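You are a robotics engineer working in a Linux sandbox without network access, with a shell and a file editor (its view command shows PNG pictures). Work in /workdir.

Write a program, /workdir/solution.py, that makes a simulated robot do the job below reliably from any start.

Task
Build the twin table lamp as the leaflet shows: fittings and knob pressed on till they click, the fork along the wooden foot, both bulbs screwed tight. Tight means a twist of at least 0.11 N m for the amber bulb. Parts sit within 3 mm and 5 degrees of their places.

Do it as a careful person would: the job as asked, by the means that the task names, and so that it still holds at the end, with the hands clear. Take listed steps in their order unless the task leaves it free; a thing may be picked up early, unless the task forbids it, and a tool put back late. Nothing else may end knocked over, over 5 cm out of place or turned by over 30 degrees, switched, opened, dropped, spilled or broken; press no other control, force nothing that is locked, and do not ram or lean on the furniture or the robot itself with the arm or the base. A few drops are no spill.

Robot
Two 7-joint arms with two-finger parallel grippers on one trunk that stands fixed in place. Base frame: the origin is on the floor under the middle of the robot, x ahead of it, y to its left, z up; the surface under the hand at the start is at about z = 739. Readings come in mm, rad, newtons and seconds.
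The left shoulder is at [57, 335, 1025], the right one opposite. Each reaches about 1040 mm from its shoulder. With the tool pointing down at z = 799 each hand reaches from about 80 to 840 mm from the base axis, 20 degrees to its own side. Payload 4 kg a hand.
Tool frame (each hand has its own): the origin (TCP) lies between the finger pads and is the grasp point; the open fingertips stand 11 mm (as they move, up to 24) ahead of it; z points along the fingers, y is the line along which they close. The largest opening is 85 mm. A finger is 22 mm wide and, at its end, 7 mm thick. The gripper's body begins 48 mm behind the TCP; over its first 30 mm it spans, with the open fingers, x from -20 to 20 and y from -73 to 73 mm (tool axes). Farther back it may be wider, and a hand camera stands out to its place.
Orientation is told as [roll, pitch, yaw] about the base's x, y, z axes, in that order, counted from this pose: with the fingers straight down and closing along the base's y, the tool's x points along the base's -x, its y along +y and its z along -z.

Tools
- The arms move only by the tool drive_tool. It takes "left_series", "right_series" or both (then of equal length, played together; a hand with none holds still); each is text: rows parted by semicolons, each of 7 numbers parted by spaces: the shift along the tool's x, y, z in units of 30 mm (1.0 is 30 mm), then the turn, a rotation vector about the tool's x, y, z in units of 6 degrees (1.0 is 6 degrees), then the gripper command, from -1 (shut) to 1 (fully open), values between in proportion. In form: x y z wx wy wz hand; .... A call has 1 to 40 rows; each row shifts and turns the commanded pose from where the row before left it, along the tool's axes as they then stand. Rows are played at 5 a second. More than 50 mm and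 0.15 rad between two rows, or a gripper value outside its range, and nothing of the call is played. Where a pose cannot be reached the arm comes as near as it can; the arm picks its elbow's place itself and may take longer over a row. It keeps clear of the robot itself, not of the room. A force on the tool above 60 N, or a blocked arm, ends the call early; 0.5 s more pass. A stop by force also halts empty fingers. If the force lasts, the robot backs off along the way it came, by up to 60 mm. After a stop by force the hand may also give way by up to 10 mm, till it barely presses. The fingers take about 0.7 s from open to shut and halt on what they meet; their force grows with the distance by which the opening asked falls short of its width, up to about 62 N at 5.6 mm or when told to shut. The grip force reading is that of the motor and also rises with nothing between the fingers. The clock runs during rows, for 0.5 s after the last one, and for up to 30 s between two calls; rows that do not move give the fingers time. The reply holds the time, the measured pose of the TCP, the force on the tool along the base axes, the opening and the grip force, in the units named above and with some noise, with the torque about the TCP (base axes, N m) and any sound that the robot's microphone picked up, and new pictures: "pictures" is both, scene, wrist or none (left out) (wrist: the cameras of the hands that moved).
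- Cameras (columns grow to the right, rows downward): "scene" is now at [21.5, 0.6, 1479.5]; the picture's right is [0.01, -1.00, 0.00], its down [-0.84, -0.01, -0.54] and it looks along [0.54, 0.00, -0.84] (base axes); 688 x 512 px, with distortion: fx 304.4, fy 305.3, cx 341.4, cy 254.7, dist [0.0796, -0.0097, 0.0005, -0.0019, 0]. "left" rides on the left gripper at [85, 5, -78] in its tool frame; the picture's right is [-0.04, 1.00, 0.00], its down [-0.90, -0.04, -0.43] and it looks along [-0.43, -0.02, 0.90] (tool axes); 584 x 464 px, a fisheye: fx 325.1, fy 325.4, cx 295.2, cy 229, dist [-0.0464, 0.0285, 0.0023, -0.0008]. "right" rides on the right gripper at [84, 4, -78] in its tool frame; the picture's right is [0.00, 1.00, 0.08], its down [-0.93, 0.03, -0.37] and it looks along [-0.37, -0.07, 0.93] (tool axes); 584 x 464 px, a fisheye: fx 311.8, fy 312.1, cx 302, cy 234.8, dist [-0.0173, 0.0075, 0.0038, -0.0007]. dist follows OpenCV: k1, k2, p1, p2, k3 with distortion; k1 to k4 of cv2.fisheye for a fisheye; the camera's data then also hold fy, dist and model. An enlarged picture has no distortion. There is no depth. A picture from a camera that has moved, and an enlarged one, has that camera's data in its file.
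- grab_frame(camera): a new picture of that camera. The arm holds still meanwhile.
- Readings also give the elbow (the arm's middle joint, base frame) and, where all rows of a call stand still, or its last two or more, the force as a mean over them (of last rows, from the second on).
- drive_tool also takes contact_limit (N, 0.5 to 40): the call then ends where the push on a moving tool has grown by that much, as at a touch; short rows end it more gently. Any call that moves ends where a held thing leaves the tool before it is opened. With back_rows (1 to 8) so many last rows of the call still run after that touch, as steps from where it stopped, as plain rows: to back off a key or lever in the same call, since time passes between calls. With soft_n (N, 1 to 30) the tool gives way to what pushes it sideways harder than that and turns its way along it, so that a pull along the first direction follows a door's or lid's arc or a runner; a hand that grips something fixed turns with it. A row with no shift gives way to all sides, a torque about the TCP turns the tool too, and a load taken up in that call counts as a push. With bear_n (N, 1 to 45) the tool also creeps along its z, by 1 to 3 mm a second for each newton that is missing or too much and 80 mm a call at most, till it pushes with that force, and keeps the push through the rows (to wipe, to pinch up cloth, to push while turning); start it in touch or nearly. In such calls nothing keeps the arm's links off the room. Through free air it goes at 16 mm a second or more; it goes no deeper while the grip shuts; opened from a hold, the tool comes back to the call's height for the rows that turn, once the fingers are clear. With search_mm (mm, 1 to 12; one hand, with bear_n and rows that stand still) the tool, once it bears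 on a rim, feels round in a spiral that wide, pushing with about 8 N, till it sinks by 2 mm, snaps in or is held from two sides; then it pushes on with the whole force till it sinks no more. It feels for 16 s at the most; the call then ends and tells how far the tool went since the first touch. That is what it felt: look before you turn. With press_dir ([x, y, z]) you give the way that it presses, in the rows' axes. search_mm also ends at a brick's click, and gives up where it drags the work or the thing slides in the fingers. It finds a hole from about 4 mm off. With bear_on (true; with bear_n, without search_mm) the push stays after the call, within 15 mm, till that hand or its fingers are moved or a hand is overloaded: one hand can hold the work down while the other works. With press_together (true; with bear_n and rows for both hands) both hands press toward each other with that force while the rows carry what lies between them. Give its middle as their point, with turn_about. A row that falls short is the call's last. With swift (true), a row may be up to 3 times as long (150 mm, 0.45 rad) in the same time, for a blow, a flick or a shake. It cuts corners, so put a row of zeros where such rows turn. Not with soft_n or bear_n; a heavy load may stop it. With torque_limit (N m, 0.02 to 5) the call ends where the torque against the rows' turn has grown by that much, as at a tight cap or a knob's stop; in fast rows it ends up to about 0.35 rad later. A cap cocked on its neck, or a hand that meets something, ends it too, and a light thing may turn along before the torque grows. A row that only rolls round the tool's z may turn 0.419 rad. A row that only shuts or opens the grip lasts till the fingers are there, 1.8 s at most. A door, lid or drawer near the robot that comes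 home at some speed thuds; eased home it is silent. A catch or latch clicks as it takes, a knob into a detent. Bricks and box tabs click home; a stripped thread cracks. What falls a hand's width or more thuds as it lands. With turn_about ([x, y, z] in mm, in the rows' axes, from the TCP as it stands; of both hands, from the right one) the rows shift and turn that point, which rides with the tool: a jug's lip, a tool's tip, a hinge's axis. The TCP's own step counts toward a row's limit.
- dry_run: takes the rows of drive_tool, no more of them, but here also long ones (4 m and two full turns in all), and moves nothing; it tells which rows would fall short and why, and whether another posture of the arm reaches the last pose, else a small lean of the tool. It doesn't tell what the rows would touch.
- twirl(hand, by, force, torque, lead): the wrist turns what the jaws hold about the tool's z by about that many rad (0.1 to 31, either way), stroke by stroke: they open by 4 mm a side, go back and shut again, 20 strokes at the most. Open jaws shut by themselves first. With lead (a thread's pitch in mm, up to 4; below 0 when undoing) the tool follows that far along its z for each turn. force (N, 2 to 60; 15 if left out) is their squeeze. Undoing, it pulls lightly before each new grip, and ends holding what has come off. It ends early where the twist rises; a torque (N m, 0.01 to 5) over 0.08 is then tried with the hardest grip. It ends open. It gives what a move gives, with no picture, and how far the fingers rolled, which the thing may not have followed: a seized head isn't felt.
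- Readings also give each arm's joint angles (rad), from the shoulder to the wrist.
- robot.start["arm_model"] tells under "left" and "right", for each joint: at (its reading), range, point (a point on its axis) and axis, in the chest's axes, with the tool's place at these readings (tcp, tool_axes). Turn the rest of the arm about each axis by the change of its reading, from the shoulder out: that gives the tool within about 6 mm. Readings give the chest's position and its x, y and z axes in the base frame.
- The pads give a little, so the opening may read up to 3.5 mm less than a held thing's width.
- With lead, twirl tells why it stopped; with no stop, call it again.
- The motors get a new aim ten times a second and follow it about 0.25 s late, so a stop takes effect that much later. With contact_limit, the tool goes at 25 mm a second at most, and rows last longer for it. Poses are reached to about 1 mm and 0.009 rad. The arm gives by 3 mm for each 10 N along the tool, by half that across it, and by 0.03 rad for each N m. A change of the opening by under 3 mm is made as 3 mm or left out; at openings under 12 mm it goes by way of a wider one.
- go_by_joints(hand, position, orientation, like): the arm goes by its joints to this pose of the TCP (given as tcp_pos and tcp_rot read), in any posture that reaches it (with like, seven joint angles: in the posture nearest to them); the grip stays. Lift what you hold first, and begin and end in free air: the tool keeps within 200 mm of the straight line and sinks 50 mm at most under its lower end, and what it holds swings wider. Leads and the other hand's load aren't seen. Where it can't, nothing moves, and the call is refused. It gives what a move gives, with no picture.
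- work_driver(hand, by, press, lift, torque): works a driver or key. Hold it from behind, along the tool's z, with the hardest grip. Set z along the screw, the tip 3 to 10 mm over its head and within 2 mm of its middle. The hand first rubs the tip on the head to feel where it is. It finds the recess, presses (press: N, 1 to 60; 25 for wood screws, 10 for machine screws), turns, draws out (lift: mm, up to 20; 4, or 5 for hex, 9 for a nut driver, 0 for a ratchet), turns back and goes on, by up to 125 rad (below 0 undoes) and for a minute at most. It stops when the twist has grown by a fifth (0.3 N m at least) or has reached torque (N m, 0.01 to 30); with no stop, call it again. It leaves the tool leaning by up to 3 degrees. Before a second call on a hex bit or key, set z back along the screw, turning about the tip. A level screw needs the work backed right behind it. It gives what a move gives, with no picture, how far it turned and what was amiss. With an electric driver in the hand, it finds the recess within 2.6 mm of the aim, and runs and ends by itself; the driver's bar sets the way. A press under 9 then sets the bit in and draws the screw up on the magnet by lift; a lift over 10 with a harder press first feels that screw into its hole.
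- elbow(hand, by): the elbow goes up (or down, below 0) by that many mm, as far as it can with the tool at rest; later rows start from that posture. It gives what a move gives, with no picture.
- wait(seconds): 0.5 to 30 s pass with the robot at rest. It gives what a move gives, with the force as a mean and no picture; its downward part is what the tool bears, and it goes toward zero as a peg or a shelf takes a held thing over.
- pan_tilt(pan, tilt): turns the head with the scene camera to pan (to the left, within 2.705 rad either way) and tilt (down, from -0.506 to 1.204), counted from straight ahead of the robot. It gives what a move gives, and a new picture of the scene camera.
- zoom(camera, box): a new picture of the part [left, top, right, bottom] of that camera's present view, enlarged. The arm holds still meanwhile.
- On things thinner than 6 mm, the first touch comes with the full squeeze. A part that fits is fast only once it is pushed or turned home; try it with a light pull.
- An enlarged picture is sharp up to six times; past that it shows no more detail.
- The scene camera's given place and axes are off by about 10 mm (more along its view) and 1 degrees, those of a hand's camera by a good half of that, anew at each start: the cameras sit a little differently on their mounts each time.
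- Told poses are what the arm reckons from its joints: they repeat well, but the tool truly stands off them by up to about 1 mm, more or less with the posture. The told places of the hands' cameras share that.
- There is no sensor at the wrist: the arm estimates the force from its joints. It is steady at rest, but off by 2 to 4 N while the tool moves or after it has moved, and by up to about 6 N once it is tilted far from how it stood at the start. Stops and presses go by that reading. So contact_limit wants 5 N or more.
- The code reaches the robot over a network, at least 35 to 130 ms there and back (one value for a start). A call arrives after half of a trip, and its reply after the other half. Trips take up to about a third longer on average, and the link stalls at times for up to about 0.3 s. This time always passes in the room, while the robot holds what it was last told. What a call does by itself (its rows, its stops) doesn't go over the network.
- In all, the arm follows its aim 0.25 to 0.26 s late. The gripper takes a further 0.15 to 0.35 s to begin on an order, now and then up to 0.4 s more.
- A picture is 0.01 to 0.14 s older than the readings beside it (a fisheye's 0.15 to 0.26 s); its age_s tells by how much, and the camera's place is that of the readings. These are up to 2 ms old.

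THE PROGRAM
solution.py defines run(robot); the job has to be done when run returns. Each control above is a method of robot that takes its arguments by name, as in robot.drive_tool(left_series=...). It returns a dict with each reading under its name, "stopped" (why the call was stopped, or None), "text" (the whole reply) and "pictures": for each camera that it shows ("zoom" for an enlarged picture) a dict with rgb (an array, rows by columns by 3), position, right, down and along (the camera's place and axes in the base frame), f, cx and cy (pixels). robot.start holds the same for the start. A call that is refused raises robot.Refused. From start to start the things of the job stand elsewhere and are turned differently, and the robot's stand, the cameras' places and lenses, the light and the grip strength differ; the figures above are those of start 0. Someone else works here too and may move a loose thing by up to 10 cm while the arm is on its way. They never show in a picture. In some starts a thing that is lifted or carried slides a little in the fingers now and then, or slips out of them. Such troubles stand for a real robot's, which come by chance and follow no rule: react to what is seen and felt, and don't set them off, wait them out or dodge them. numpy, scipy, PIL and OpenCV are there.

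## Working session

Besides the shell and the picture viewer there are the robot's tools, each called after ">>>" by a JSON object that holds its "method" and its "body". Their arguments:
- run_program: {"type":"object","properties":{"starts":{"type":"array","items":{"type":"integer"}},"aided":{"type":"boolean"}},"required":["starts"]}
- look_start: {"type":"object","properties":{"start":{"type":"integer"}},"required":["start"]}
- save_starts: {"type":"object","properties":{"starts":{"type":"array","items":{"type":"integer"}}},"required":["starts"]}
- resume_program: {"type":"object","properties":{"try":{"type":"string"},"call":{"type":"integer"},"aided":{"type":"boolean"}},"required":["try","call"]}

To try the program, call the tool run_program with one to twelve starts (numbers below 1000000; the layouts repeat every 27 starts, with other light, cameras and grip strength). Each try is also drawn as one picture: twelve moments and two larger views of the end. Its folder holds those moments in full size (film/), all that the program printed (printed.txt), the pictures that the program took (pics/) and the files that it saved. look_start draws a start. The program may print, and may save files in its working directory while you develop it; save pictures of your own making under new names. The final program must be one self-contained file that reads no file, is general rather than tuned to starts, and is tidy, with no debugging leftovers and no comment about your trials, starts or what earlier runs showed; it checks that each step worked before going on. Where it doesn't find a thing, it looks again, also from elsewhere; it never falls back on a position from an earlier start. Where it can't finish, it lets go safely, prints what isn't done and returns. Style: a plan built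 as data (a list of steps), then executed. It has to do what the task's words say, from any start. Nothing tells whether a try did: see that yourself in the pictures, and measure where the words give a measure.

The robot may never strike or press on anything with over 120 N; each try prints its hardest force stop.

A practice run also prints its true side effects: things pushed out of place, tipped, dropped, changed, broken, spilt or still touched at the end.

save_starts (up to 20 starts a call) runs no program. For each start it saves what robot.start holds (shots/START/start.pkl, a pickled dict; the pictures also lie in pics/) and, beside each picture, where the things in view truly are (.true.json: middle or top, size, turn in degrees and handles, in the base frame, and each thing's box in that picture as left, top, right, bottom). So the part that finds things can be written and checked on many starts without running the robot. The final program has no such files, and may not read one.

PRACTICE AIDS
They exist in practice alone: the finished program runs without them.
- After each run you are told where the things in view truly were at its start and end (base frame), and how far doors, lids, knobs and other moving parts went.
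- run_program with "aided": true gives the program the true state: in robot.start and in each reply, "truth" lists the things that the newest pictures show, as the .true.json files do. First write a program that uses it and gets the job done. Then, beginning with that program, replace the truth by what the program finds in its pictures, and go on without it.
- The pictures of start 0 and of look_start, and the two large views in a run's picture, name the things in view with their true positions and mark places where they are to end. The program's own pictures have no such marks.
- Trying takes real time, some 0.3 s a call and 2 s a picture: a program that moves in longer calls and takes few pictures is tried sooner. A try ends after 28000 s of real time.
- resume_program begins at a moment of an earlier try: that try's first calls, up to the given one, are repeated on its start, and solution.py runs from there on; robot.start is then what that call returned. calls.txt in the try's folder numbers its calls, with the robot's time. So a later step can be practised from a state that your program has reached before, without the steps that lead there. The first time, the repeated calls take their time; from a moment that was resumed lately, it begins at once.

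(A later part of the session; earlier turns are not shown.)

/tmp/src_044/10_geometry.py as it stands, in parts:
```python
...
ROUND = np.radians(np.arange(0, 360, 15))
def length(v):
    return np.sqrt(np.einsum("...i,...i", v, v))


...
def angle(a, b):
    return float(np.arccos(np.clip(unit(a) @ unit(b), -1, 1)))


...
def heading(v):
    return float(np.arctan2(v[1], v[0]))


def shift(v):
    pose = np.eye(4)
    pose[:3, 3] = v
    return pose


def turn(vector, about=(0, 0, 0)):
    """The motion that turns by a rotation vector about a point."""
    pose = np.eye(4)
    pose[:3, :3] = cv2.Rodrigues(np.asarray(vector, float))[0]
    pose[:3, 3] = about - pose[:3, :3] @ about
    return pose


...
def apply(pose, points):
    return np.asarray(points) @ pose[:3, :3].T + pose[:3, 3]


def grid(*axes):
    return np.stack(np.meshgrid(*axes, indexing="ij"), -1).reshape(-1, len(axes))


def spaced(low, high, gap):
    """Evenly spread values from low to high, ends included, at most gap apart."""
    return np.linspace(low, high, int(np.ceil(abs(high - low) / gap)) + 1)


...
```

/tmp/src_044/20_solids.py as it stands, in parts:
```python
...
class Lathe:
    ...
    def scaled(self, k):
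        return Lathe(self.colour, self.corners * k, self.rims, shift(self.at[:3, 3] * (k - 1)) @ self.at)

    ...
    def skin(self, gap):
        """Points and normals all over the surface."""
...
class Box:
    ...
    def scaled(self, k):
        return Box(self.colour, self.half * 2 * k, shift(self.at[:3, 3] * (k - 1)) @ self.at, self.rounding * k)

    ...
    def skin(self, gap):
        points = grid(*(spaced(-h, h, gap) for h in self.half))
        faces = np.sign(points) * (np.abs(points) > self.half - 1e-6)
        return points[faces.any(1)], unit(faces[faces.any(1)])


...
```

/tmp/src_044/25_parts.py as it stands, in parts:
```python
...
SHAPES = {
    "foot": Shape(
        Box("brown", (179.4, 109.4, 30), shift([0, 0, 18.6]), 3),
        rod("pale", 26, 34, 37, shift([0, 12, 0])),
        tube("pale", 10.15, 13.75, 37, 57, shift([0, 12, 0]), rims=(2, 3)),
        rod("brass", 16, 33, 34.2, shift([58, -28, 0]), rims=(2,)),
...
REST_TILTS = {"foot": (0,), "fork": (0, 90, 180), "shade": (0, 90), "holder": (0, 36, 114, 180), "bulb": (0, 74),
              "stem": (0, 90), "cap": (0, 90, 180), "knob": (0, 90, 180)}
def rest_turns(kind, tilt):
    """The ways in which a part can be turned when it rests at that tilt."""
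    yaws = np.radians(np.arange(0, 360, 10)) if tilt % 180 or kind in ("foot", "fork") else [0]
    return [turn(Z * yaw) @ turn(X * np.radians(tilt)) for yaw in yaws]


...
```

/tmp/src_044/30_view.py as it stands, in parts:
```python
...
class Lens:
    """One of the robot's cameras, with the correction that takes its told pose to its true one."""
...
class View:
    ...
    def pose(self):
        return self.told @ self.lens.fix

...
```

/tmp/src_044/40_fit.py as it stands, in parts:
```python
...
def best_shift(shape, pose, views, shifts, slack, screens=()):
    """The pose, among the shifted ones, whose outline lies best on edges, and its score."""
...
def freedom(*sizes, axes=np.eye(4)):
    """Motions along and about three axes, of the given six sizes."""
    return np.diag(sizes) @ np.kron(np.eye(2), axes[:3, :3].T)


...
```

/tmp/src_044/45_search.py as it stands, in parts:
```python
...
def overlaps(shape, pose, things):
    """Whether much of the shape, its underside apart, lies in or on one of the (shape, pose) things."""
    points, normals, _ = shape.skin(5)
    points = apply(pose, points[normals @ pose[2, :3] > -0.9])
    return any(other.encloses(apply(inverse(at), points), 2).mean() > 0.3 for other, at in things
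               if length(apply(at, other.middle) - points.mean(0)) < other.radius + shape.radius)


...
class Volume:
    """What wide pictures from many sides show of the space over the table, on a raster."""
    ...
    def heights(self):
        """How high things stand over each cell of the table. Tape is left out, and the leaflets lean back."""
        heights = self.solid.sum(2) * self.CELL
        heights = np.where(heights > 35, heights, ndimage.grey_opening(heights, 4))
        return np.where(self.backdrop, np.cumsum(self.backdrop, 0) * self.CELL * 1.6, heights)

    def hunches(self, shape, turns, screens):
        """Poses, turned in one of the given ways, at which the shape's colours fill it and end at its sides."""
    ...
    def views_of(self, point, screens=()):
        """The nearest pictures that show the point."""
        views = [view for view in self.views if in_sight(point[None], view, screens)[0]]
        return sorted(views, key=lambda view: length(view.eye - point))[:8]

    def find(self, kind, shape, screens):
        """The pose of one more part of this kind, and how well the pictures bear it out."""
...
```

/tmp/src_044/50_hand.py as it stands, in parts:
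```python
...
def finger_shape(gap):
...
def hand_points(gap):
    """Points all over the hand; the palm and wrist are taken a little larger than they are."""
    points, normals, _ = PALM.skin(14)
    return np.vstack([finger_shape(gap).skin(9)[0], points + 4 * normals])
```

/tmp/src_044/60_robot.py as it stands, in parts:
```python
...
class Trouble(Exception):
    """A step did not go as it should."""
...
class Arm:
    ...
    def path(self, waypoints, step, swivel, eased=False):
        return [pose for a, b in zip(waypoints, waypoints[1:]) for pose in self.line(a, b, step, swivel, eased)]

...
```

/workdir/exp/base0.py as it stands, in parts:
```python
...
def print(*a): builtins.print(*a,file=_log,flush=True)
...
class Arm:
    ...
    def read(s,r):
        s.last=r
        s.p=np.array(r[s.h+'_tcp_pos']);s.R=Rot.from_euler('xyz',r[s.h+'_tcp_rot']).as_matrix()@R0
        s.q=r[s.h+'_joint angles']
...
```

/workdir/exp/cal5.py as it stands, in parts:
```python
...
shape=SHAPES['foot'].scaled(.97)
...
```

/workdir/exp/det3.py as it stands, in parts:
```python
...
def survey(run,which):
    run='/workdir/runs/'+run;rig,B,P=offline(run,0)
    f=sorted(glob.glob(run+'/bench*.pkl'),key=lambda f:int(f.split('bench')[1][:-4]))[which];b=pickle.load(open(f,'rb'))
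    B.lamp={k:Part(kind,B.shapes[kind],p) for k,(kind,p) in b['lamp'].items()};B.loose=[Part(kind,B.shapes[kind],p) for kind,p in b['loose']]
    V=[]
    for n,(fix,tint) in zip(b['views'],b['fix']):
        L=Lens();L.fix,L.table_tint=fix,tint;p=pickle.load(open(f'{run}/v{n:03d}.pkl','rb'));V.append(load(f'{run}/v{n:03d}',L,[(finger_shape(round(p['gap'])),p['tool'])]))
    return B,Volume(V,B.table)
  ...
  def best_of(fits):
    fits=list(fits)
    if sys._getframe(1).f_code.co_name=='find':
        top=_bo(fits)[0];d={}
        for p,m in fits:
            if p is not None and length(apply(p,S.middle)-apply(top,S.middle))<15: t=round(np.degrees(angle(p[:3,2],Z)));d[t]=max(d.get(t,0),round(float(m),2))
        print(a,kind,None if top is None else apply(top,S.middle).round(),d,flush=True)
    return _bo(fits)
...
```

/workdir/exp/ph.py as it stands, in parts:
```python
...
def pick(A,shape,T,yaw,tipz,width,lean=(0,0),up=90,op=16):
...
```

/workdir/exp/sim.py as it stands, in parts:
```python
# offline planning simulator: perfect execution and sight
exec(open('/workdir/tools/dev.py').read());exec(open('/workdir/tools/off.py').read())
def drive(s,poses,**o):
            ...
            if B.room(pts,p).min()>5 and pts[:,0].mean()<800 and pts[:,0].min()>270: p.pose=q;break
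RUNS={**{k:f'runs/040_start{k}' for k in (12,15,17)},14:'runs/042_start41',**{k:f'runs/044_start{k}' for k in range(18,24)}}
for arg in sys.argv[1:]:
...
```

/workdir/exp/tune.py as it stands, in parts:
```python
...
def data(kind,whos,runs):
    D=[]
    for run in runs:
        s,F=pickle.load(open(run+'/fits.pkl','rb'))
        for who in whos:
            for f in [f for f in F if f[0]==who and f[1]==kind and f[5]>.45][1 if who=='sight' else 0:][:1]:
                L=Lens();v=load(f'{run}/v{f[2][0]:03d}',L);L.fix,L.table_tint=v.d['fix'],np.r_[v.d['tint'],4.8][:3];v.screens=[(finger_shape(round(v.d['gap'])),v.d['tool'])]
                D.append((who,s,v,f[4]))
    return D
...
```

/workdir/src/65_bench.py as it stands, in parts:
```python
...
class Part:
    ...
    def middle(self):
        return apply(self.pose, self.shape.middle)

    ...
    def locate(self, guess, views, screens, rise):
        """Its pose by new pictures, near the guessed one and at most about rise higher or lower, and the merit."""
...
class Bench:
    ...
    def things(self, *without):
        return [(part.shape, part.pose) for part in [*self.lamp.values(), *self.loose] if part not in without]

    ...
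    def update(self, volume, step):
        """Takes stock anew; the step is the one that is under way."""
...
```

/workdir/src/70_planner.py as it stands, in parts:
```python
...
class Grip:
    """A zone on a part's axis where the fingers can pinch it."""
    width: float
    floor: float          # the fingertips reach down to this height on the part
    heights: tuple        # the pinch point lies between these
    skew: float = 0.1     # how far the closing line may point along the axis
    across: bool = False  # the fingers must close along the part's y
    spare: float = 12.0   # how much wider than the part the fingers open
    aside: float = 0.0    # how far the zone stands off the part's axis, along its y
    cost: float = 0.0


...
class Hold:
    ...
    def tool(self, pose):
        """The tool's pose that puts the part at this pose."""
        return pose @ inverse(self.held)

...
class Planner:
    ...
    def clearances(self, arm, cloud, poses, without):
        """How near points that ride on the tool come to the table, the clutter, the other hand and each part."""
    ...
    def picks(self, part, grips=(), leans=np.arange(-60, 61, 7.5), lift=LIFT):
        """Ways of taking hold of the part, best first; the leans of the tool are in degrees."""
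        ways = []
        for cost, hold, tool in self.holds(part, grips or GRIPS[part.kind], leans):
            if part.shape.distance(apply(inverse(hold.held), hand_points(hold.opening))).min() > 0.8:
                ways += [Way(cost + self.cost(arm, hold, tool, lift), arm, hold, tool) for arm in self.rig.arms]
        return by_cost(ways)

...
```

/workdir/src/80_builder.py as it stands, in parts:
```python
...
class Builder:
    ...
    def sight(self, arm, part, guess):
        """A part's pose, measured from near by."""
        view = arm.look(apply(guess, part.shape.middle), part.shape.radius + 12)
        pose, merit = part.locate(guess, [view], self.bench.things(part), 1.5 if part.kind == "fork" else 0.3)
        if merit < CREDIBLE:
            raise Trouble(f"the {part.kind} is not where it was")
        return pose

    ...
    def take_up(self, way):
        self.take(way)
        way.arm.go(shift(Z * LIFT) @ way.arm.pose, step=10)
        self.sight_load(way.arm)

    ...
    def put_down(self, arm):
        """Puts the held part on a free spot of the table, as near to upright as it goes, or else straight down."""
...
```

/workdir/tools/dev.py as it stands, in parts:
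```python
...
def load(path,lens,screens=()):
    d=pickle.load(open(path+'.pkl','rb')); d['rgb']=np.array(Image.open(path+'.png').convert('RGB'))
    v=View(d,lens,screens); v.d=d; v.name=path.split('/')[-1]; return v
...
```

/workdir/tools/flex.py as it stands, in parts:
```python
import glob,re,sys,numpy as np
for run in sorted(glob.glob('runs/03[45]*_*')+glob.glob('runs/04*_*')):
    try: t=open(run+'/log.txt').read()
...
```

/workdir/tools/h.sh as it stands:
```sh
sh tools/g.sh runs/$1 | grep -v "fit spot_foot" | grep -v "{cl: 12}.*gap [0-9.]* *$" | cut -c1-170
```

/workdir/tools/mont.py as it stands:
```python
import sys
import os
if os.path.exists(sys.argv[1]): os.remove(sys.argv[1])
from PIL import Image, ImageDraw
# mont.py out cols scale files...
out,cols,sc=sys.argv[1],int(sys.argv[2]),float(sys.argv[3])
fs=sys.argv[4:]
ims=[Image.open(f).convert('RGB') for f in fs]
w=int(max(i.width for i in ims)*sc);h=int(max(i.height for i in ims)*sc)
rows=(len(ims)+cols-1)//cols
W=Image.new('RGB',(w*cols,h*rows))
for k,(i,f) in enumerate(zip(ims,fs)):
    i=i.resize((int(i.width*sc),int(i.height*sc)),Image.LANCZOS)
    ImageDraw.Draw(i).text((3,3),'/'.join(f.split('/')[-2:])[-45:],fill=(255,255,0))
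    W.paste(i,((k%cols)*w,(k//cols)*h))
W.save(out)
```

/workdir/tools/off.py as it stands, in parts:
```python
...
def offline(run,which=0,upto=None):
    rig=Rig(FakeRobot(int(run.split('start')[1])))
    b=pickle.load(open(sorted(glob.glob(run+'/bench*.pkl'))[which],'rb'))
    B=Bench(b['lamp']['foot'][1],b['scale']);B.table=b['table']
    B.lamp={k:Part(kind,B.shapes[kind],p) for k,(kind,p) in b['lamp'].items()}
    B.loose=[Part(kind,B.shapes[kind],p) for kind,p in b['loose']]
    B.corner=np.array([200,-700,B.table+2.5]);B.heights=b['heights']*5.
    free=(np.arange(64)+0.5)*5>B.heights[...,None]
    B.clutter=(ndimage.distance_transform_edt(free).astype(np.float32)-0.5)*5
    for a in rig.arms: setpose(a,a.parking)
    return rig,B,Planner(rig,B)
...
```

```bash
cd /workdir; sh tools/h.sh 048_start26 | awk '/STEP screw_in second bulb/{p=1} p' | grep -E "way|found bulb|TROUBLE|TOUCH" | cut -c1-130 | head -40; python tools/mont.py /tmp/m.png 3 0.7 $(grep -E "fit sight bulb" runs/048_start26/log.txt | sed -n '3p;4p;8p' | sed -E 's/.*bulb \[([0-9]+)\].*/runs\/048_start26\/v\1.png/'); cat src/45_search.py
```

```text
way 233 right cost 40.3 width 34 lean 38 -36 [693.6 -335. 768.6] [617.5 -74.3 961.2]
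way 233 right cost 36.2 width 34 lean 0 0 [693.4 -326.2 771.6] [480. 126.4 771.6]
 #346 r {cl: 8} t 795.7 [695.4 -343.8 782.6] F [-0.8 -2.1 -0.6] gap 46.4 10 (right hand): TOUCH 
TROUBLE the fingers met something on their way to the bulb
way 216 right cost 40.5 width 34 lean 23 -51 [691.9 -320.1 770.5] [607.5 -58.4 958.6]
way 216 right cost 36.2 width 34 lean 0 0 [693.6 -325.3 771.6] [480. 126.4 771.6]
 #426 r {cl: 8} t 966.5 [690.8 -315.6 782.5] F [-0.1 0.1 1.4] gap 46.4 11 (right hand): TOUCH 
TROUBLE the fingers met something on their way to the bulb
way 220 right cost 41.0 width 34 lean 15 -59 [695.4 -328.6 771.1] [607.1 -57.8 957.1]
way 220 right cost 36.3 width 34 lean 0 0 [694.9 -324.9 771.6] [480. 126.4 771.6]
 #494 r {cl: 8} t 1126.8 [697.4 -332.6 782.3] F [-0.4 -0.5 1.7] gap 46.4 12 (right hand): TOUCH 
TROUBLE the fingers met something on their way to the bulb
way 231 right cost 42.4 width 34 lean 23 -52 [696. -318.5 770.5] [608.9 -57.5 958.4]
way 231 right cost 36.2 width 34 lean 0 0 [695.1 -324. 771.6] [480. 126.4 771.6]
 #568 r {cl: 8} t 1299.2 [698.8 -315.8 782.6] F [-1.2 0.3 1. ] gap 46.4 12 (right hand): TOUCH 
TROUBLE the fingers met something on their way to the bulb
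way 247 right cost 43.0 width 34 lean 45 -32 [697.5 -315.6 767.3] [616.7 -73.8 961.9]
way 247 right cost 36.4 width 34 lean 0 0 [696.2 -325.7 771.6] [480. 126.4 771.6]
 #650 r {cl: 8} t 1487.9 [700.8 -303.8 781.4] F [1. 0.6 3.2] gap 46.4 10 (right hand): TOUCH 
TROUBLE the fingers met something on their way to the bulb
way 210 right cost 45.3 width 34 lean 30 -44 [695.6 -318.1 769.6] [618.2 -76.1 960. ]
way 210 right cost 36.2 width 34 lean 0 0 [697. -325.1 771.6] [480. 126.4 771.6]
 #731 r {cl: 8} t 1677.1 [695.9 -312. 782.4] F [1.3 -0.3 2.2] gap 46.4 10 (right hand): TOUCH 
TROUBLE the fingers met something on their way to the bulb
way 222 right cost 43.2 width 34 lean 52 -34 [692.2 -335.1 766. ] [609.8 -60.6 961.6]
way 222 right cost 36.7 width 34 lean -8 -8 [696.1 -322.6 771.4] [358. -154. 771.4]
 #793 r {cl: 8} t 1828.0 [688.2 -348.5 780.6] F [-2.1 -2.1 -0.3] gap 46.4 8 (right hand): TOUCH 
TROUBLE the fingers met something on their way to the bulb
TROUBLE no bulb is to be seen
# ---------------------------------------------------------------- searching the table

def overlaps(shape, pose, things):
    """Whether much of the shape, its underside apart, lies in or on one of the (shape, pose) things."""
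    points, normals, _ = shape.skin(5)
    points = apply(pose, points[normals @ pose[2, :3] > -0.9])
    return any(other.encloses(apply(inverse(at), points), 2).mean() > 0.3 for other, at in things
               if length(apply(at, other.middle) - points.mean(0)) < other.radius + shape.radius)


def by_its_bore(kind, shape, pose, views):
    """The pose of a knob or cap that stands on an end: it is upside down if a dark bore shows on top."""
    middle, bore = apply(pose, shape.middle), BORES[kind] * shape.top / SHAPES[kind].top
    rims = np.array([middle + Z * shape.middle[2] + radius * ring(ROUND) for radius in (bore + 1.7, bore - 1.7)])
    darker = np.median([np.subtract(*sample(view.tint, view.project(rims))[..., 2]) for view in views])
    return shift(middle) @ turn(X * np.pi * (darker > 0.3)) @ shift(-shape.middle)


class Volume:
    """What wide pictures from many sides show of the space over the table, on a raster."""
    CELL, COUNT = 5.0, (181, 281, 32)

    def __init__(self, views, table):
        self.views, self.table = views, table
        self.corner = np.array([200, -700, table + self.CELL / 2])
        self.seen = self.gather(np.float32(view.clear) for view in views)
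        self.shares = {}

    def gather(self, images):
        total = np.zeros(self.COUNT, np.float32)
        for view, image in zip(self.views, images):
            camera = np.array([[view.f, 0, view.centre[0]], [0, view.f, view.centre[1]], Z]) @ inverse(view.pose)[:3]
            for level in range(self.COUNT[2]):
                plane = frame(Y * self.CELL, X * self.CELL, Z, self.corner + Z * self.CELL * level)[:, [0, 1, 3]]
                total[..., level] += cv2.warpPerspective(image, camera @ plane, self.COUNT[1::-1],
                                                         flags=cv2.INTER_LINEAR | cv2.WARP_INVERSE_MAP)
        return total

    def share(self, colour):
        """For each cell, the share of the pictures that show this colour there."""
        if colour not in self.shares:
            self.shares[colour] = self.gather(view.likeness(colour) for view in self.views) / (self.seen + 0.5)
        return self.shares[colour]

    @cached_property
    def solid(self):
        """The cells through which hardly any picture shows the table, as far as they stand on it."""
        return np.cumprod(self.share("table") * (self.seen + 0.5) < 0.6 + 0.08 * self.seen, 2).astype(bool)

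    @cached_property
    def backdrop(self):
        """Where the table ends or something as large as a leaflet covers it."""
        return ndimage.maximum_filter(ndimage.minimum_filter(self.solid[..., 0], 33), 35)

    def heights(self):
        """How high things stand over each cell of the table. Tape is left out, and the leaflets lean back."""
        heights = self.solid.sum(2) * self.CELL
        heights = np.where(heights > 35, heights, ndimage.grey_opening(heights, 4))
        return np.where(self.backdrop, np.cumsum(self.backdrop, 0) * self.CELL * 1.6, heights)

    def hunches(self, shape, turns, screens):
        """Poses, turned in one of the given ways, at which the shape's colours fill it and end at its sides."""
        points, normals, colours = (values[::len(values) // 150 + 1] for values in shape.skin(5))
        outer = (((points - shape.middle) * normals).sum(1) > 0) & (shape.distance(points + 8 * normals) > 6)
        names, numbers, counts = np.unique(colours, return_inverse=True, return_counts=True)
        shares = np.pad([self.share(name) for name in names], [(0, 0)] + [(25, 25)] * 3, "edge")
        strides = np.array(shares.strides) // shares.itemsize
        filled = ndimage.uniform_filter(self.share(names[counts.argmax()]), (int(shape.radius / 8),) * 2 + (1,))
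        cells = np.argwhere((filled > 0.35) & ~self.backdrop[..., None])
        rise = (cells[:, 2] + 0.5) * self.CELL + shape.lowest(turns[0] @ shift(-shape.middle))
        cells = cells[(rise > -4) & (rise < 40)]
        for other, pose in screens:
            local = apply(inverse(pose), self.corner + cells * self.CELL)
            taken = length(local - other.middle) < other.radius + 4
            taken[taken] = other.encloses(local[taken], 4)
            cells = cells[~taken]
        scores, places = np.zeros((len(cells), len(turns)), np.float32), cells @ strides[1:]
        for column, turned in zip(scores.T, turns):
            for depth, weight, used in ((-2, 1.5, slice(None)), (8, -1, outer & (abs(normals @ turned[2, :3]) < 0.7))):
                steps = np.round(apply(turned, points - shape.middle + depth * normals) / self.CELL).astype(int)
                offsets = (np.column_stack([numbers, steps + 25]) @ strides)[used]
                column += weight * sum(shares.ravel()[offset:].take(places) for offset in offsets) / len(offsets)
        for _ in range(5 if len(turns) > 1 else 10):
            if scores.size and scores.max() > 0.4:
                best = scores.max(1).argmax()
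                for way in np.argsort(-scores[best])[:4]:
                    yield shift(self.corner + cells[best] * self.CELL) @ turns[way] @ shift(-shape.middle)
                scores[length((cells - cells[best])[:, :2]) * self.CELL < 0.8 * shape.radius] = 0

    def views_of(self, point, screens=()):
        """The nearest pictures that show the point."""
        views = [view for view in self.views if in_sight(point[None], view, screens)[0]]
        return sorted(views, key=lambda view: length(view.eye - point))[:8]

    def find(self, kind, shape, screens):
        """The pose of one more part of this kind, and how well the pictures bear it out."""
        rough = []
        for tilt in REST_TILTS[kind]:
            for pose in self.hunches(shape, rest_turns(kind, tilt), screens):
                views = self.views_of(apply(pose, shape.middle), screens)
                if len(views) > 1 and not overlaps(shape, pose, screens):
                    rough.append((*best_shift(shape, pose, views, grid(*[spaced(-4, 4, 2)] * 3), 1.5), views))
        fits, reaches = [(None, 0.0)], (shape.radius / 20, 2, 1.5, 1.2)
        for pose, _, views in sorted(rough, key=lambda fit: -fit[1])[:6]:
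            pose, support = refine(shape, pose, views, freedom(3, 3, 3, 0, 0, 0.2), screens, reaches)
            aloft = kind != "fork" and abs(shape.lowest(pose) - self.table) > 4
            odd = int(aloft) + (kind not in BORES and pose[2, 2] < -0.9)
            merit = support * np.sqrt(colour_match(shape, pose, views, screens)) * 0.85 ** odd
            if kind in BORES and abs(pose[2, 2]) > 0.9:
                pose = by_its_bore(kind, shape, pose, views)
            if not overlaps(shape, pose, screens):
                fits.append((pose, merit))
        return best_of(fits)
```

View /tmp/m.png

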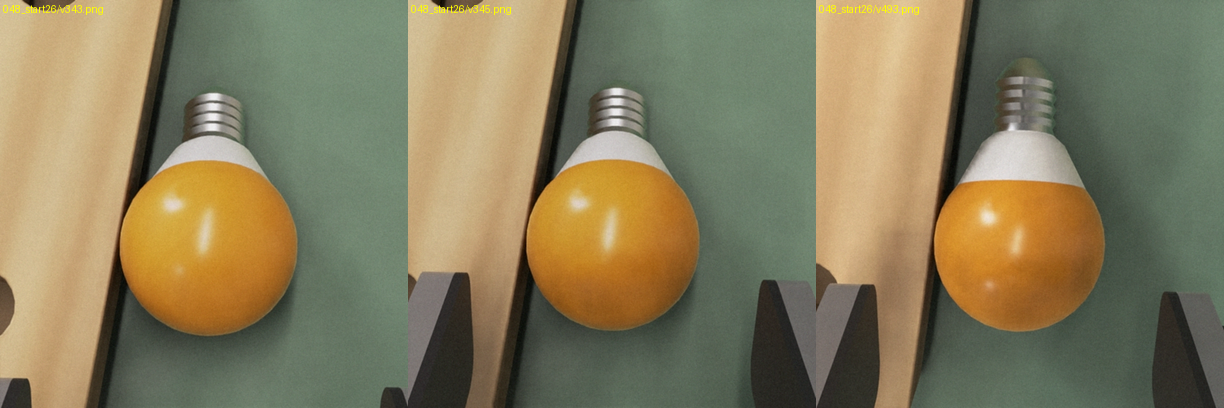

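```bash
cd /workdir && python - <<'EOF'
import json,glob
for f in sorted(glob.glob('shots/4/pics/*scene*.true.json'))[:1]:
    d=json.load(open(f));d=d if isinstance(d,list) else d.get('things',d)
    print([(t['name'],t['size'],t['tilt'],t['foot_top_z']) for t in d if 'amber' in t['name'] or 'block' in t['name'] or 'foot' in t['name']])
EOF
python tools/sub.py <<'EOF'
@@@ src/70_planner.py
<<<<
    floor: float          # the fingertips reach down to this height on the part
....
    cost: float = 0.0
====
    floor: float            # the fingertips reach down to this height on the part
    heights: tuple          # the pinch point lies between these
    skews: tuple = (0, 0.1) # how far the closing line must and may point along the axis
    across: bool = False    # the fingers must close along the part's y
    spare: float = 12.0     # how much wider than the part the fingers open
    aside: tuple = (0, 0)   # how far the zone stands off the part's axis, along its x and y
>>>>
<<<<
aside=12)
====
aside=(0, 12))
>>>>
<<<<
    "bulb": [Grip(36, 40, (40, 40), skew=0.5), Grip(36, 40, (40, 40), skew=0.72, spare=8, cost=6)],
====
    "bulb": [Grip(36, 40, (40, 40), (0, 0.5)), Grip(36, 40, (40, 40), (0, 0.72), spare=8, cost=6),
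             *(Grip(57.3, 29, (29, 29), (0.955, 1), spare=8, aside=(x, 0), cost=7 + abs(x) / 3) for x in (-6, 0, 6))],
>>>>
<<<<
            if abs(closing @ axis) > grip.skew or grip.across and abs(closing @ part.pose[:3, 1]) < 0.99:
====
            skew = abs(closing @ axis)
            if not grip.skews[0] <= skew <= grip.skews[1] or grip.across and abs(closing @ part.pose[:3, 1]) < 0.99:
>>>>
<<<<
            pinch = apply(part.pose, Y * grip.aside * scale + Z * np.clip(height, *np.multiply(grip.heights, scale)))
====
            pinch = apply(part.pose, scale * np.array([*grip.aside, np.clip(height / scale, *grip.heights)]))
>>>>
<<<<
 + 3 * abs(closing @ axis), \
====
 + 3 * skew, \
>>>>
<<<<
        if min(table, gaps[0] + 4, *gaps[1:]) < 0:  # the map shows the clutter larger than it is
====
        if min(table, *gaps[1:]) < 0:  # clutter only adds to the cost: the map shows it larger than it is
>>>>
@@@ src/65_bench.py
<<<<
        levels = np.arange(64, dtype=np.float32)[:, None, None]
....
    def clutter_distance(self, points):
====
        free = (np.arange(64)[:, None, None] + 0.5) * Volume.CELL > np.minimum(heights, 285)
        self.clutter = (depths(free) - depths(~free)) * Volume.CELL

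>>>>
<<<<
@dataclass(eq=False)
class Part:
====
def depths(layers):
    """How many cells deep each cell lies in a region, which is given as a stack of masks."""
    levels = np.arange(len(layers), dtype=np.float32)[:, None, None]
    flat = np.minimum([cv2.distanceTransform(np.uint8(layer), cv2.DIST_L2, 0) for layer in layers], 1000) ** 2
    squares = np.dstack([(flat + (levels - level) ** 2).min(0) for level in levels])
    return np.maximum(np.sqrt(squares) - 0.5, 0)


@dataclass(eq=False)
class Part:
>>>>
EOF
python - <<'EOF'
import re
p='/workdir/src/70_planner.py';s=open(p).read()
a=s.index('    floor: float');b=s.index('    cost: float = 0.0')
blk=''.join(f"{l.split('#')[0].rstrip():<27}  # {l.split('# ')[1]}\n" for l in s[a:b].strip('\n').split('\n'))
open(p,'w').write(s[:a]+blk+s[b:])
for p in ('/workdir/tools/off.py','/workdir/exp/res.py'):
    s=open(p).read().replace("(ndimage.distance_transform_edt(free).astype(np.float32)-0.5)*5","5*(depths(free.transpose(2,0,1))-depths(~free.transpose(2,0,1)))");open(p,'w').write(s)
EOF
sed -n 3,16p src/70_planner.py
sed -i "s|for k in range(18,24)}}|for k in range(18,24)},**{k:f'runs/048_start{k}' for k in range(24,27)}}|" exp/sim.py
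cat > exp/q.py <<'EOF'
exec(open('/workdir/tools/dev.py').read());exec(open('/workdir/tools/off.py').read())
for w in (0,1,3):
    rig,B,P=offline('runs/048_start26',w)
    p=min((p for p in B.loose if p.kind=='bulb'),key=lambda p:p.middle[1])
    for way in P.picks(p)[:40:8]:
        g=P.clearances(way.arm,hand_points(way.hold.opening),[way.pick],p)
        print(w,way.arm.hand,round(way.cost,1),round(way.hold.width),way.hold.held[:3,3],round(np.degrees(angle(way.pick[:3,2],-Z))),g[:2])
EOF
OMP_NUM_THREADS=1 python exp/q.py
```

```text
[('wooden lamp foot', [180.0, 110.0, 57.0], 0, [742.0, 799.0]), ('amber bulb', [36.0, 36.0, 58.0], 71, [727.0, 786.0]), ('amber bulb', [36.0, 36.0, 58.0], 71, [730.0, 783.0]), ('drilled parts block', [40.0, 150.0, 24.0], 0, [742.0, 766.0]), ('four-hole block', [120.0, 140.0, 20.0], 180, [742.0, 762.0])]
@dataclass(frozen=True)
class Grip:
    """A zone on a part's axis where the fingers can pinch it."""
    width: float
    floor: float             # the fingertips reach down to this height on the part
    heights: tuple           # the pinch point lies between these
    skews: tuple = (0, 0.1)  # how far the closing line must and may point along the axis
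    across: bool = False     # the fingers must close along the part's y
    spare: float = 12.0      # how much wider than the part the fingers open
    aside: tuple = (0, 0)    # how far the zone stands off the part's axis, along its x and y
    cost: float = 0.0


GRIPS = {
0 right 42.6 54 [ -6.56 -26.14  18.16] 8 [ 5.97 -0.11]
0 right 56.1 34 [-26.62  25.49  21.32] 8 [ 7.97 -7.04]
0 right 57.5 34 [32.3  18.03 20.58] 8 [  8.56 -10.46]
0 right 57.7 34 [37.09  0.   19.95] 8 [  8.56 -11.24]
0 right 58.2 34 [-29.35  -0.    37.75] 22 [  6.25 -11.23]
1 right 49.5 34 [25.49 25.49 24.74] 0 [ 9.34 -4.76]
1 right 54.5 34 [-31.22 -18.03  24.74] 0 [ 9.93 -9.2 ]
1 right 55.6 34 [-34.82  -9.33  24.74] 0 [  9.93 -10.04]
1 right 57.0 34 [35.87  9.33 20.11] 8 [ 7.97 -8.29]
1 right 57.6 34 [-33.17  -9.33  29.2 ] 8 [ 7.97 -8.37]
3 right 48.1 54 [-4.6  26.14 19.63] 8 [ 5.97 -2.1 ]
3 right 58.7 34 [27.3  25.49 17.79] 15 [ 6.75 -7.75]
3 right 61.9 34 [-31.22 -18.03  24.74] 0 [  9.93 -12.22]
3 right 63.3 34 [-29.6  -18.03  28.73] 8 [  7.97 -10.36]
3 right 64.3 34 [27.48 18.03 32.47] 15 [  6.75 -10.85]
```

```bash
cd /workdir && python - <<'EOF'
import json,glob,collections
c=collections.Counter()
for f in sorted(glob.glob('shots/*/pics/*scene*.true.json')):
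    d=json.load(open(f));d=d if isinstance(d,list) else d.get('things',d)
    c.update(t['tilt'] for t in d if 'amber' in t['name'])
print(c)
EOF
cat > exp/q.py <<'EOF'
exec(open('/workdir/tools/dev.py').read());exec(open('/workdir/tools/off.py').read())
ims=[]
for w in (0,1,3):
    rig,B,P=offline('runs/048_start26',w)
    p=min((p for p in B.loose if p.kind=='bulb'),key=lambda p:p.middle[1])
    i,j=((p.middle-B.corner)[:2]/5).astype(int)-20
    im=cv2.applyColorMap(np.uint8(np.clip(B.heights[i:i+40,j:j+40]*5,0,255)),cv2.COLORMAP_VIRIDIS);im=cv2.resize(im,None,fx=10,fy=10,interpolation=0)
    px=lambda q:tuple(((((q-B.corner)[:2]/5-[i,j])+.5)*10)[::-1].astype(int).tolist())
    for q in apply(p.pose,p.shape.skin(4)[0]): cv2.circle(im,px(q),1,(0,160,255),-1)
    way=[w for w in P.picks(p) if w.hold.width>50][0];print(way.cost,P.clearances(way.arm,hand_points(way.hold.opening),[way.pick],p)[:2])
    for q in apply(way.pick,hand_points(way.hold.opening)):
        if q[2]<B.table+25: cv2.circle(im,px(q),1,(255,255,255),-1)
    T=shift([613+[0,1,0,3][w],-301,0])@turn(Z*np.radians(-96));c=[px(apply(T,np.array([a*60,b*70,0])*B.scale)) for a,b in((1,1),(1,-1),(-1,-1),(-1,1))]
    cv2.polylines(im,[np.array(c)],True,(0,0,255));ims.append(im)
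cv2.imwrite('/tmp/m.png',np.hstack(ims))
EOF
OMP_NUM_THREADS=1 python exp/q.py
```

```text
Counter({71: 144})
42.55190879357394 [ 5.97 -0.11]
58.11762271554724 [ 7.35 -6.74]
48.06028628009726 [ 5.97 -2.1 ]
```

View /tmp/m.png

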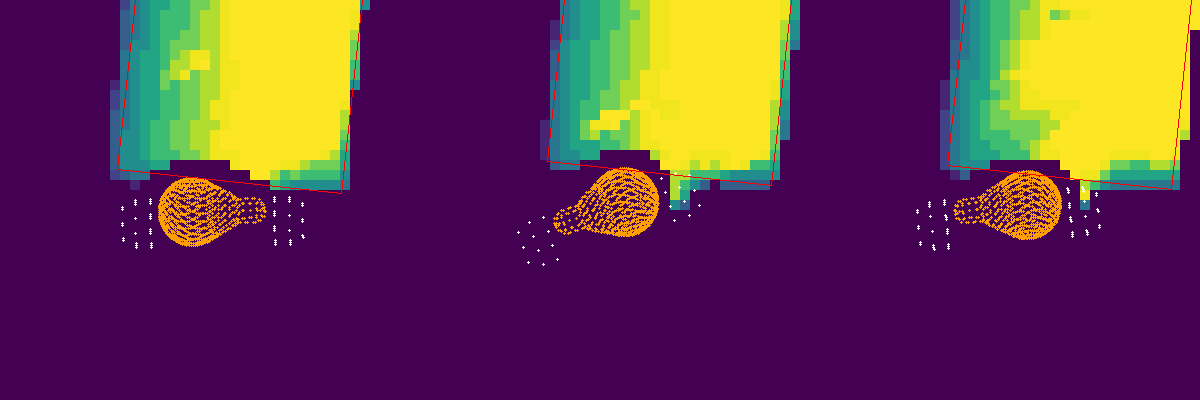

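```bash
cd /workdir && grep -E "fit sight bulb|found bulb" runs/048_start26/log.txt | cut -c1-90 | tail -22; grep -hE "fit sight bulb" runs/0[34]*/log.txt | awk '{printf "%.1f\n",$NF}' | sort | uniq -c | tr '\n' ' '; cat src/40_fit.py
```

```text
fit sight bulb [283] d [-0. -0.4 -0. ] rot [-0. 0. 0.1] m 0.77
fit sight bulb [343] d [0.9 0.4 -0. ] rot [0. 0. -0.5] m 0.71
fit sight bulb [345] d [-0.1 -0.7 -0. ] rot [0. 0. -0.2] m 0.74
found bulb [696.7 -334.7 751.9] 74 0.40
fit sight bulb [423] d [-0.4 0.5 -0. ] rot [0. 0. -0.2] m 0.43
fit sight bulb [425] d [-0.9 -0.8 0. ] rot [0. 0. -1.8] m 0.45
found bulb [693.4 -315.1 753.8] 74 0.50
fit sight bulb [491] d [6.1 -1.2 -0. ] rot [0. -0. -7.4] m 0.72
fit sight bulb [493] d [-0. -0.1 -0. ] rot [0. -0. -0.3] m 0.74
found bulb [696. -333.8 754.3] 74 0.41
fit sight bulb [565] d [0.3 -1.3 -0. ] rot [0. 0. -0.8] m 0.43
fit sight bulb [567] d [-3. -0. -0.] rot [0. -0. -5.4] m 0.47
found bulb [692.5 -334.9 752. ] 74 0.42
fit sight bulb [647] d [-3.3 2.8 -0. ] rot [-0. 0. -6.2] m 0.54
fit sight bulb [649] d [3.4 -1.3 -0. ] rot [-0. -0. 6.4] m 0.54
found bulb [698.9 -334.9 752.5] 74 0.40
fit sight bulb [728] d [-4.6 -0.4 -0. ] rot [-0. 0. -6.9] m 0.44
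fit sight bulb [730] d [-0.4 -0.5 -0. ] rot [-0. -0. -0.5] m 0.42
found bulb [695. -314.7 754.4] 74 0.49
fit sight bulb [790] d [6.2 -0.8 0. ] rot [-0. -0. -7.1] m 0.70
fit sight bulb [792] d [0.2 -1.3 0. ] rot [-0. -0. -0.1] m 0.73
found bulb [696.8 -334.1 753.4] 74 0.38
      5 0.4       8 0.5       9 0.6      87 0.7      50 0.8      11 0.9 # ---------------------------------------------------------------- fitting shapes to pictures

CREDIBLE = 0.38  # the merit from which a fit is believed


def in_sight(points, view, screens):
    """Which of the points lie in the picture with none of the (shape, pose) screens before them."""
    seen = view.shows(points)
    near_robot = sample(view.clear, view.project(points)) < 1
    for things, doubtful in ((screens, True), (view.screens, near_robot)):
        for shape, pose in things:
            back, asked = inverse(pose), seen & doubtful
            if asked.any():
                seen[asked] = ~shape.hides(apply(back, points[asked]), apply(back, view.eye))
    return seen


def seen_outline(shape, pose, view, screens=()):
    """The visible outline: points, tangents, and directions across the line of sight."""
    points, tangents = shape.outline(apply(inverse(pose), view.eye), 1.5 if shape.radius < 30 else 2.5)
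    points, tangents = apply(pose, points), tangents @ pose[:3, :3].T
    across = np.cross(tangents, unit(points - view.eye))
    seen = in_sight(points, view, [(shape, pose), *screens]) & (length(across) > 0.25)
    return points[seen], tangents[seen], unit(across[seen])


def best_shift(shape, pose, views, shifts, slack, screens=()):
    """The pose, among the shifted ones, whose outline lies best on edges, and its score."""
    total, count = np.zeros(len(shifts)), 20
    for view in views:
        points, tangents, _ = seen_outline(shape, pose, view, screens)
        if len(points):
            a, b = unit(view.project(points + 0.1 * tangents) - view.project(points)).T
            blur = min(max(1.0, round(2 * slack / view.grain(points.mean(0))) / 2), 20)
            for some in np.array_split(np.arange(len(points)), len(points) // 100 + 1):
                edges = sample(view.spread_edges(blur), view.project(points[some] + shifts[:, None]))
                total += np.minimum(edges[..., 0] * (b * b - a * a)[some] - edges[..., 1] * (2 * a * b)[some], 1).sum(1)
            count += len(points)
    best = int(np.argmax(total))
    return shift(shifts[best]) @ pose, total[best] / count


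def match_edges(shape, pose, view, reach, screens=()):
    """For each outline point: the direction across it, how far that way an edge lies, and its weight."""
    points, tangents, across = seen_outline(shape, pose, view, screens)
    if not len(points):
        return points, across, np.zeros(0), np.zeros(0)
    grain = view.grain(points.mean(0))
    reach = max(reach, 1.5 * grain)
    steps = np.arange(-int(2 * reach / grain) - 2, int(2 * reach / grain) + 3) * grain / 2
    lines = points[:, None] + across[:, None] * steps[:, None]
    sideways = np.cross(unit(points - view.eye), across)[:, None] * grain
    tone = np.mean([sample(view.tone, view.project(lines + k * sideways)) for k in (-2, 0, 2)], 0)
    slope = length(tone[:, 2:] - tone[:, :-2])
    before, here, after = slope[:, :-2], slope[:, 1:-1], slope[:, 2:]
    weight = edge_weight(here) * (here >= before) * (here > after)
    pick = np.arange(len(points)), np.argmax(weight * here ** 0.3 * np.exp(-(steps[2:-2] / reach) ** 2), 1)
    bend = np.maximum(2 * here - before - after, 1e-6)[pick]
    offset = steps[2:-2][pick[1]] + np.clip((after - before)[pick] / (2 * bend), -1, 1) * grain / 2
    return points, across, offset, weight[pick]


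def refine(shape, pose, views, freedom, screens=(), reaches=(2.0, 1.2, 0.8, 0.5)):
    """Fits the pose to edges; returns it with the share of the outline that edges bear out.

    Each row of freedom is a motion (shift, rotation vector) of the size by which the pose may be off.
    """
    moved, support = np.zeros(len(freedom)), 0.0
    for reach in reaches:
        points, across, offset, weight = map(np.concatenate, zip(*(
            match_edges(shape, pose, view, reach, screens) for view in views)))
        if len(points) < 12:
            return pose, 0.0
        middle = apply(pose, shape.middle)
        slopes = np.hstack([across, np.cross(points - middle, across)]) @ freedom.T
        step = np.zeros(len(freedom))
        for tolerance in reach * np.array([1, 0.6, 0.4, 0.3]):
            trust = weight / (1 + ((offset - slopes @ step) / tolerance) ** 2) ** 2
            step = np.linalg.solve((slopes.T * trust) @ slopes + np.eye(len(step)), (slopes.T * trust) @ offset - moved)
        moved += step
        motion = step @ freedom
        pose = shift(motion[:3]) @ turn(motion[3:], middle) @ pose
        support = float(np.mean(weight * (np.abs(offset - slopes @ step) < max(reach, 0.5))))
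    return pose, support


def freedom(*sizes, axes=np.eye(4)):
    """Motions along and about three axes, of the given six sizes."""
    return np.diag(sizes) @ np.kron(np.eye(2), axes[:3, :3].T)


def colour_match(shape, pose, views, screens=()):
    """The share of the shape's visible surface that has its colour in the pictures."""
    points, normals, colours = shape.skin(4 if shape.radius < 50 else 7)
    points, normals = apply(pose, points), normals @ pose[:3, :3].T
    matches = [np.zeros(1)]
    for view in views:
        seen = (normals * unit(view.eye - points)).sum(1) > 0.3
        seen[seen] = in_sight(points[seen], view, [(shape, pose), *screens])
        matches += [sample(view.likeness(colour), view.project(points[seen & (colours == colour)]))
                    for colour in set(colours[seen])]
    return float(np.concatenate(matches).mean())


def locate(shape, guesses, views, moves, screens=(), span=6.0, plane=(X, Y)):
    """Searches a plane round the guessed poses and fits the best; returns the pose and its merit, from 0 to 1."""
    if not views:
        return guesses[0], 0.0
    step = max(span / 8, 0.7)
    shifts = grid(*[spaced(-span, span, step)] * 2) @ np.array(plane)
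    pose, _ = best_of(best_shift(shape, guess, views, shifts, 0.7 * step, screens) for guess in guesses)
    finest = np.clip(1.5 * max(view.grain(apply(pose, shape.middle)) for view in views), 0.5, 1.2)
    pose, support = refine(shape, pose, views, moves, screens, np.geomspace(max(1.5 * step, 1.5), finest, 4))
    return pose, support * np.sqrt(colour_match(shape, pose, views, screens))


def best_of(fits):
    return max(fits, key=lambda fit: fit[1])


def swivelled(shape, pose, axis, turns):
    """The pose turned about the shape's middle by each of the angles."""
    return [turn(axis * by, apply(pose, shape.middle)) @ pose for by in turns]
```

```bash
cd /workdir && python tools/sub.py <<'EOF'
@@@ src/25_parts.py
<<<<
def table_tilts(kind):
====
def round_its_globe(shape, pose):
    """A bulb's poses with its globe in the same place; its shiny base shows far less well."""
    return [turn(Z * yaw, apply(pose, Z * shape.top * 40 / 58)) @ pose for yaw in ROUND]


def table_tilts(kind):
>>>>
@@@ src/45_search.py
<<<<
        rough = []
....
        fits, reaches = [(None, 0.0)], (shape.radius / 20, 2, 1.5, 1.2)
====
        def likeliest(poses):
            rough = []
            for pose in poses:
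                views = self.views_of(apply(pose, shape.middle), screens)
                if len(views) > 1 and not overlaps(shape, pose, screens):
                    rough.append((*best_shift(shape, pose, views, grid(*[spaced(-4, 4, 2)] * 3), 1.5), views))
            return sorted(rough, key=lambda fit: -fit[1])[:6]

>>>>
@@@ src/70_planner.py
<<<<
             *(Grip(57.3, 29, (29, 29), (0.955, 1), spare=8, aside=(x, 0), cost=7 + abs(x) / 3) for x in (-6, 0, 6))],
====
             *(Grip(57, 27, (27, 27), (0.955, 1), spare=9, aside=(x, -5), cost=7 + abs(x) / 3) for x in (-5, 0, 5))],
>>>>
<<<<
        misses = sum(length((tool - pose)[:3, 3]) < 20 and abs(tool - pose)[:3, :3].max() < 0.3 for pose in self.missed)
====
        misses = sum(3 * (abs(tool - pose)[:3, :3].max() < 0.3) + 3 * (abs(tool[:3, 1] @ pose[:3, 1]) > 0.8)
                     for pose in self.missed if length((tool - pose)[:3, 3]) < 25)
>>>>
<<<<
        return strain + 5 * misses + crowding
====
        return strain + misses + crowding
>>>>
@@@ src/65_bench.py
<<<<
        return locate(self.shape, guesses, views, freedom(4, 4, rise, 0, 0, 0.2 * self.has_heading), screens)
====
        moves = freedom(4, 4, rise, 0, 0, 0.2 * self.has_heading)
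        fit = locate(self.shape, guesses, views, moves, screens)
        if self.kind == "bulb" and self.has_heading:
            return best_of([fit, locate(self.shape, round_its_globe(self.shape, fit[0]), views, moves, screens, 1.4)])
        return fit
>>>>
@@@ src/80_builder.py
<<<<
class Builder:
====
class PartTurned(Trouble):
    """A part points another way than was thought."""


class Builder:
>>>>
<<<<
            raise Trouble(f"the {part.kind} is not where it was")
====
            raise Trouble(f"the {part.kind} is not where it was")
        if angle(pose[:3, 2], guess[:3, 2]) > 0.35:
            part.pose = pose
            raise PartTurned(f"the {part.kind} points another way")
>>>>
<<<<
            self.take_up(way)
            if way is direct:
                return way.arm
            self.put_down(way.arm)
====
            with contextlib.suppress(PartTurned):
                self.take_up(way)
                if way is direct:
                    return way.arm
                self.put_down(way.arm)
>>>>
EOF
python - <<'EOF'
p='/workdir/src/45_search.py';s=open(p).read()
a=s.index('    def find(self, kind')
s=s[:a]+'''    def find(self, kind, shape, screens):
        """The pose of one more part of this kind, and how well the pictures bear it out."""
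        guesses = [pose for tilt in REST_TILTS[kind] for pose in self.hunches(shape, rest_turns(kind, tilt), screens)]
        fit = self.best_fit(kind, shape, guesses, screens)
        if kind == "bulb" and fit[1]:
            return best_of([fit, self.best_fit(kind, shape, round_its_globe(shape, fit[0])[1::2], screens)])
        return fit

    def best_fit(self, kind, shape, guesses, screens):
        """The best pose near one of the guesses, or None, and its merit."""
        rough = []
        for pose in guesses:
            views = self.views_of(apply(pose, shape.middle), screens)
            if len(views) > 1 and not overlaps(shape, pose, screens):
                rough.append((*best_shift(shape, pose, views, grid(*[spaced(-4, 4, 2)] * 3), 1.5), views))
'''+s[s.index('        fits, reaches = [(None'):]
open(p,'w').write(s)
EOF
cat exp/det3.py
```

```text
# replays Volume.find for one kind on a survey of a run: RUN:INDEX:KIND[,KIND]
exec(open('/workdir/tools/dev.py').read());exec(open('/workdir/tools/off.py').read())
def survey(run,which):
    run='/workdir/runs/'+run;rig,B,P=offline(run,0)
    f=sorted(glob.glob(run+'/bench*.pkl'),key=lambda f:int(f.split('bench')[1][:-4]))[which];b=pickle.load(open(f,'rb'))
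    B.lamp={k:Part(kind,B.shapes[kind],p) for k,(kind,p) in b['lamp'].items()};B.loose=[Part(kind,B.shapes[kind],p) for kind,p in b['loose']]
    V=[]
    for n,(fix,tint) in zip(b['views'],b['fix']):
        L=Lens();L.fix,L.table_tint=fix,tint;p=pickle.load(open(f'{run}/v{n:03d}.pkl','rb'));V.append(load(f'{run}/v{n:03d}',L,[(finger_shape(round(p['gap'])),p['tool'])]))
    return B,Volume(V,B.table)
if __name__=='__main__':
  _bo=best_of
  def best_of(fits):
    fits=list(fits)
    if sys._getframe(1).f_code.co_name=='find':
        top=_bo(fits)[0];d={}
        for p,m in fits:
            if p is not None and length(apply(p,S.middle)-apply(top,S.middle))<15: t=round(np.degrees(angle(p[:3,2],Z)));d[t]=max(d.get(t,0),round(float(m),2))
        print(a,kind,None if top is None else apply(top,S.middle).round(),d,flush=True)
    return _bo(fits)
  for a in sys.argv[1:]:
    run,w,kinds=a.split(':');B,vol=survey(run.replace('_','_start'),int(w))
    for kind in kinds.split(','):
        S=B.shapes[kind];vol.find(kind,S,B.things(*[p for p in B.loose if p.kind==kind]))
```

```bash
cd /workdir && cat > exp/q.py <<'EOF'
__name__='x';exec(open('/workdir/exp/det3.py').read())
hd=lambda p:round(np.degrees(heading(p[:3,2])))
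if sys.argv[1]=='a':
  for w in range(8):
    B,vol=survey('048_start26',w);S=B.shapes['bulb'];t=time.time()
    p,m=vol.find('bulb',S,B.things(*[p for p in B.loose if p.kind=='bulb' and p.middle[1]<-250]))
    print(w,apply(p,S.middle),hd(p),round(m,2),round(time.time()-t),flush=True)
else:
  for run in ['048_start26']+[r[5:] for r in sorted(glob.glob('runs/04[248]*')+glob.glob('runs/03[45]*')) if '048_start26' not in r]:
    run='runs/'+run
    if not os.path.exists(run+'/fits.pkl'): continue
    sc,F=pickle.load(open(run+'/fits.pkl','rb'));S=SHAPES['bulb'].scaled(sc);o=[]
    for who,kind,ns,g,pose,m in F:
        if who=='sight' and kind=='bulb':
            d=pickle.load(open(f'{run}/v{ns[0]:03d}.pkl','rb'));L=Lens();L.fix,L.table_tint=d['fix'],d['tint']
            v=load(f'{run}/v{ns[0]:03d}',L,[(finger_shape(round(d['gap'])),d['tool'])]);t=time.time()
            p,mm=Part('bulb',S,g).locate(g,[v],[],0.3)
            if '26' in run or abs(hd(p)-hd(pose))>3 or mm<0.6: o.append(f'{hd(pose)}/{m:.2f}->{hd(p)}/{mm:.2f}')
    if o: print(run,*o,round(time.time()-t,1))
EOF
(OMP_NUM_THREADS=1 python exp/q.py a > /tmp/a.txt 2>&1 & OMP_NUM_THREADS=1 python exp/q.py b > /tmp/b.txt 2>&1; wait); cat /tmp/a.txt /tmp/b.txt
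```

```text
0 [ 693.23 -316.27  753.7 ] -89 0.66 7
1 [ 693.27 -316.51  753.23] -89 0.58 8
2 [ 693.43 -315.11  753.8 ] -82 0.5 7
3 [ 696.26 -315.57  754.22] -98 0.54 8
4 [ 696.66 -316.13  753.27] -97 0.58 7
5 [ 697.44 -315.92  753.63] -97 0.57 7
6 [ 694.96 -314.67  754.38] -82 0.49 8
7 [ 700.89 -315.41  753.75] -96 0.53 8
runs/048_start26 127/0.74->127/0.74 128/0.77->128/0.77 -89/0.71->-89/0.74 -89/0.74->-89/0.74 108/0.43->-90/0.82 106/0.45->-90/0.71 -89/0.72->-89/0.72 -89/0.74->-89/0.74 95/0.43->-86/0.70 89/0.47->-89/0.72 62/0.54->-89/0.73 68/0.54->-97/0.72 94/0.44->-88/0.70 94/0.42->-89/0.76 -89/0.70->-89/0.70 -89/0.73->-89/0.73 0.2
runs/034_start83 -94/0.65->56/0.70 0.6
runs/035_start116 -6/0.69->173/0.75 0.2
runs/035_start192 13/0.51->-4/0.71 7/0.57->-4/0.79 0.2
runs/035_start218 -93/0.72->56/0.75 -93/0.70->57/0.74 0.2
runs/042_start71 -154/0.52->-154/0.52 173/0.58->173/0.58 176/0.54->176/0.54 0.2
```

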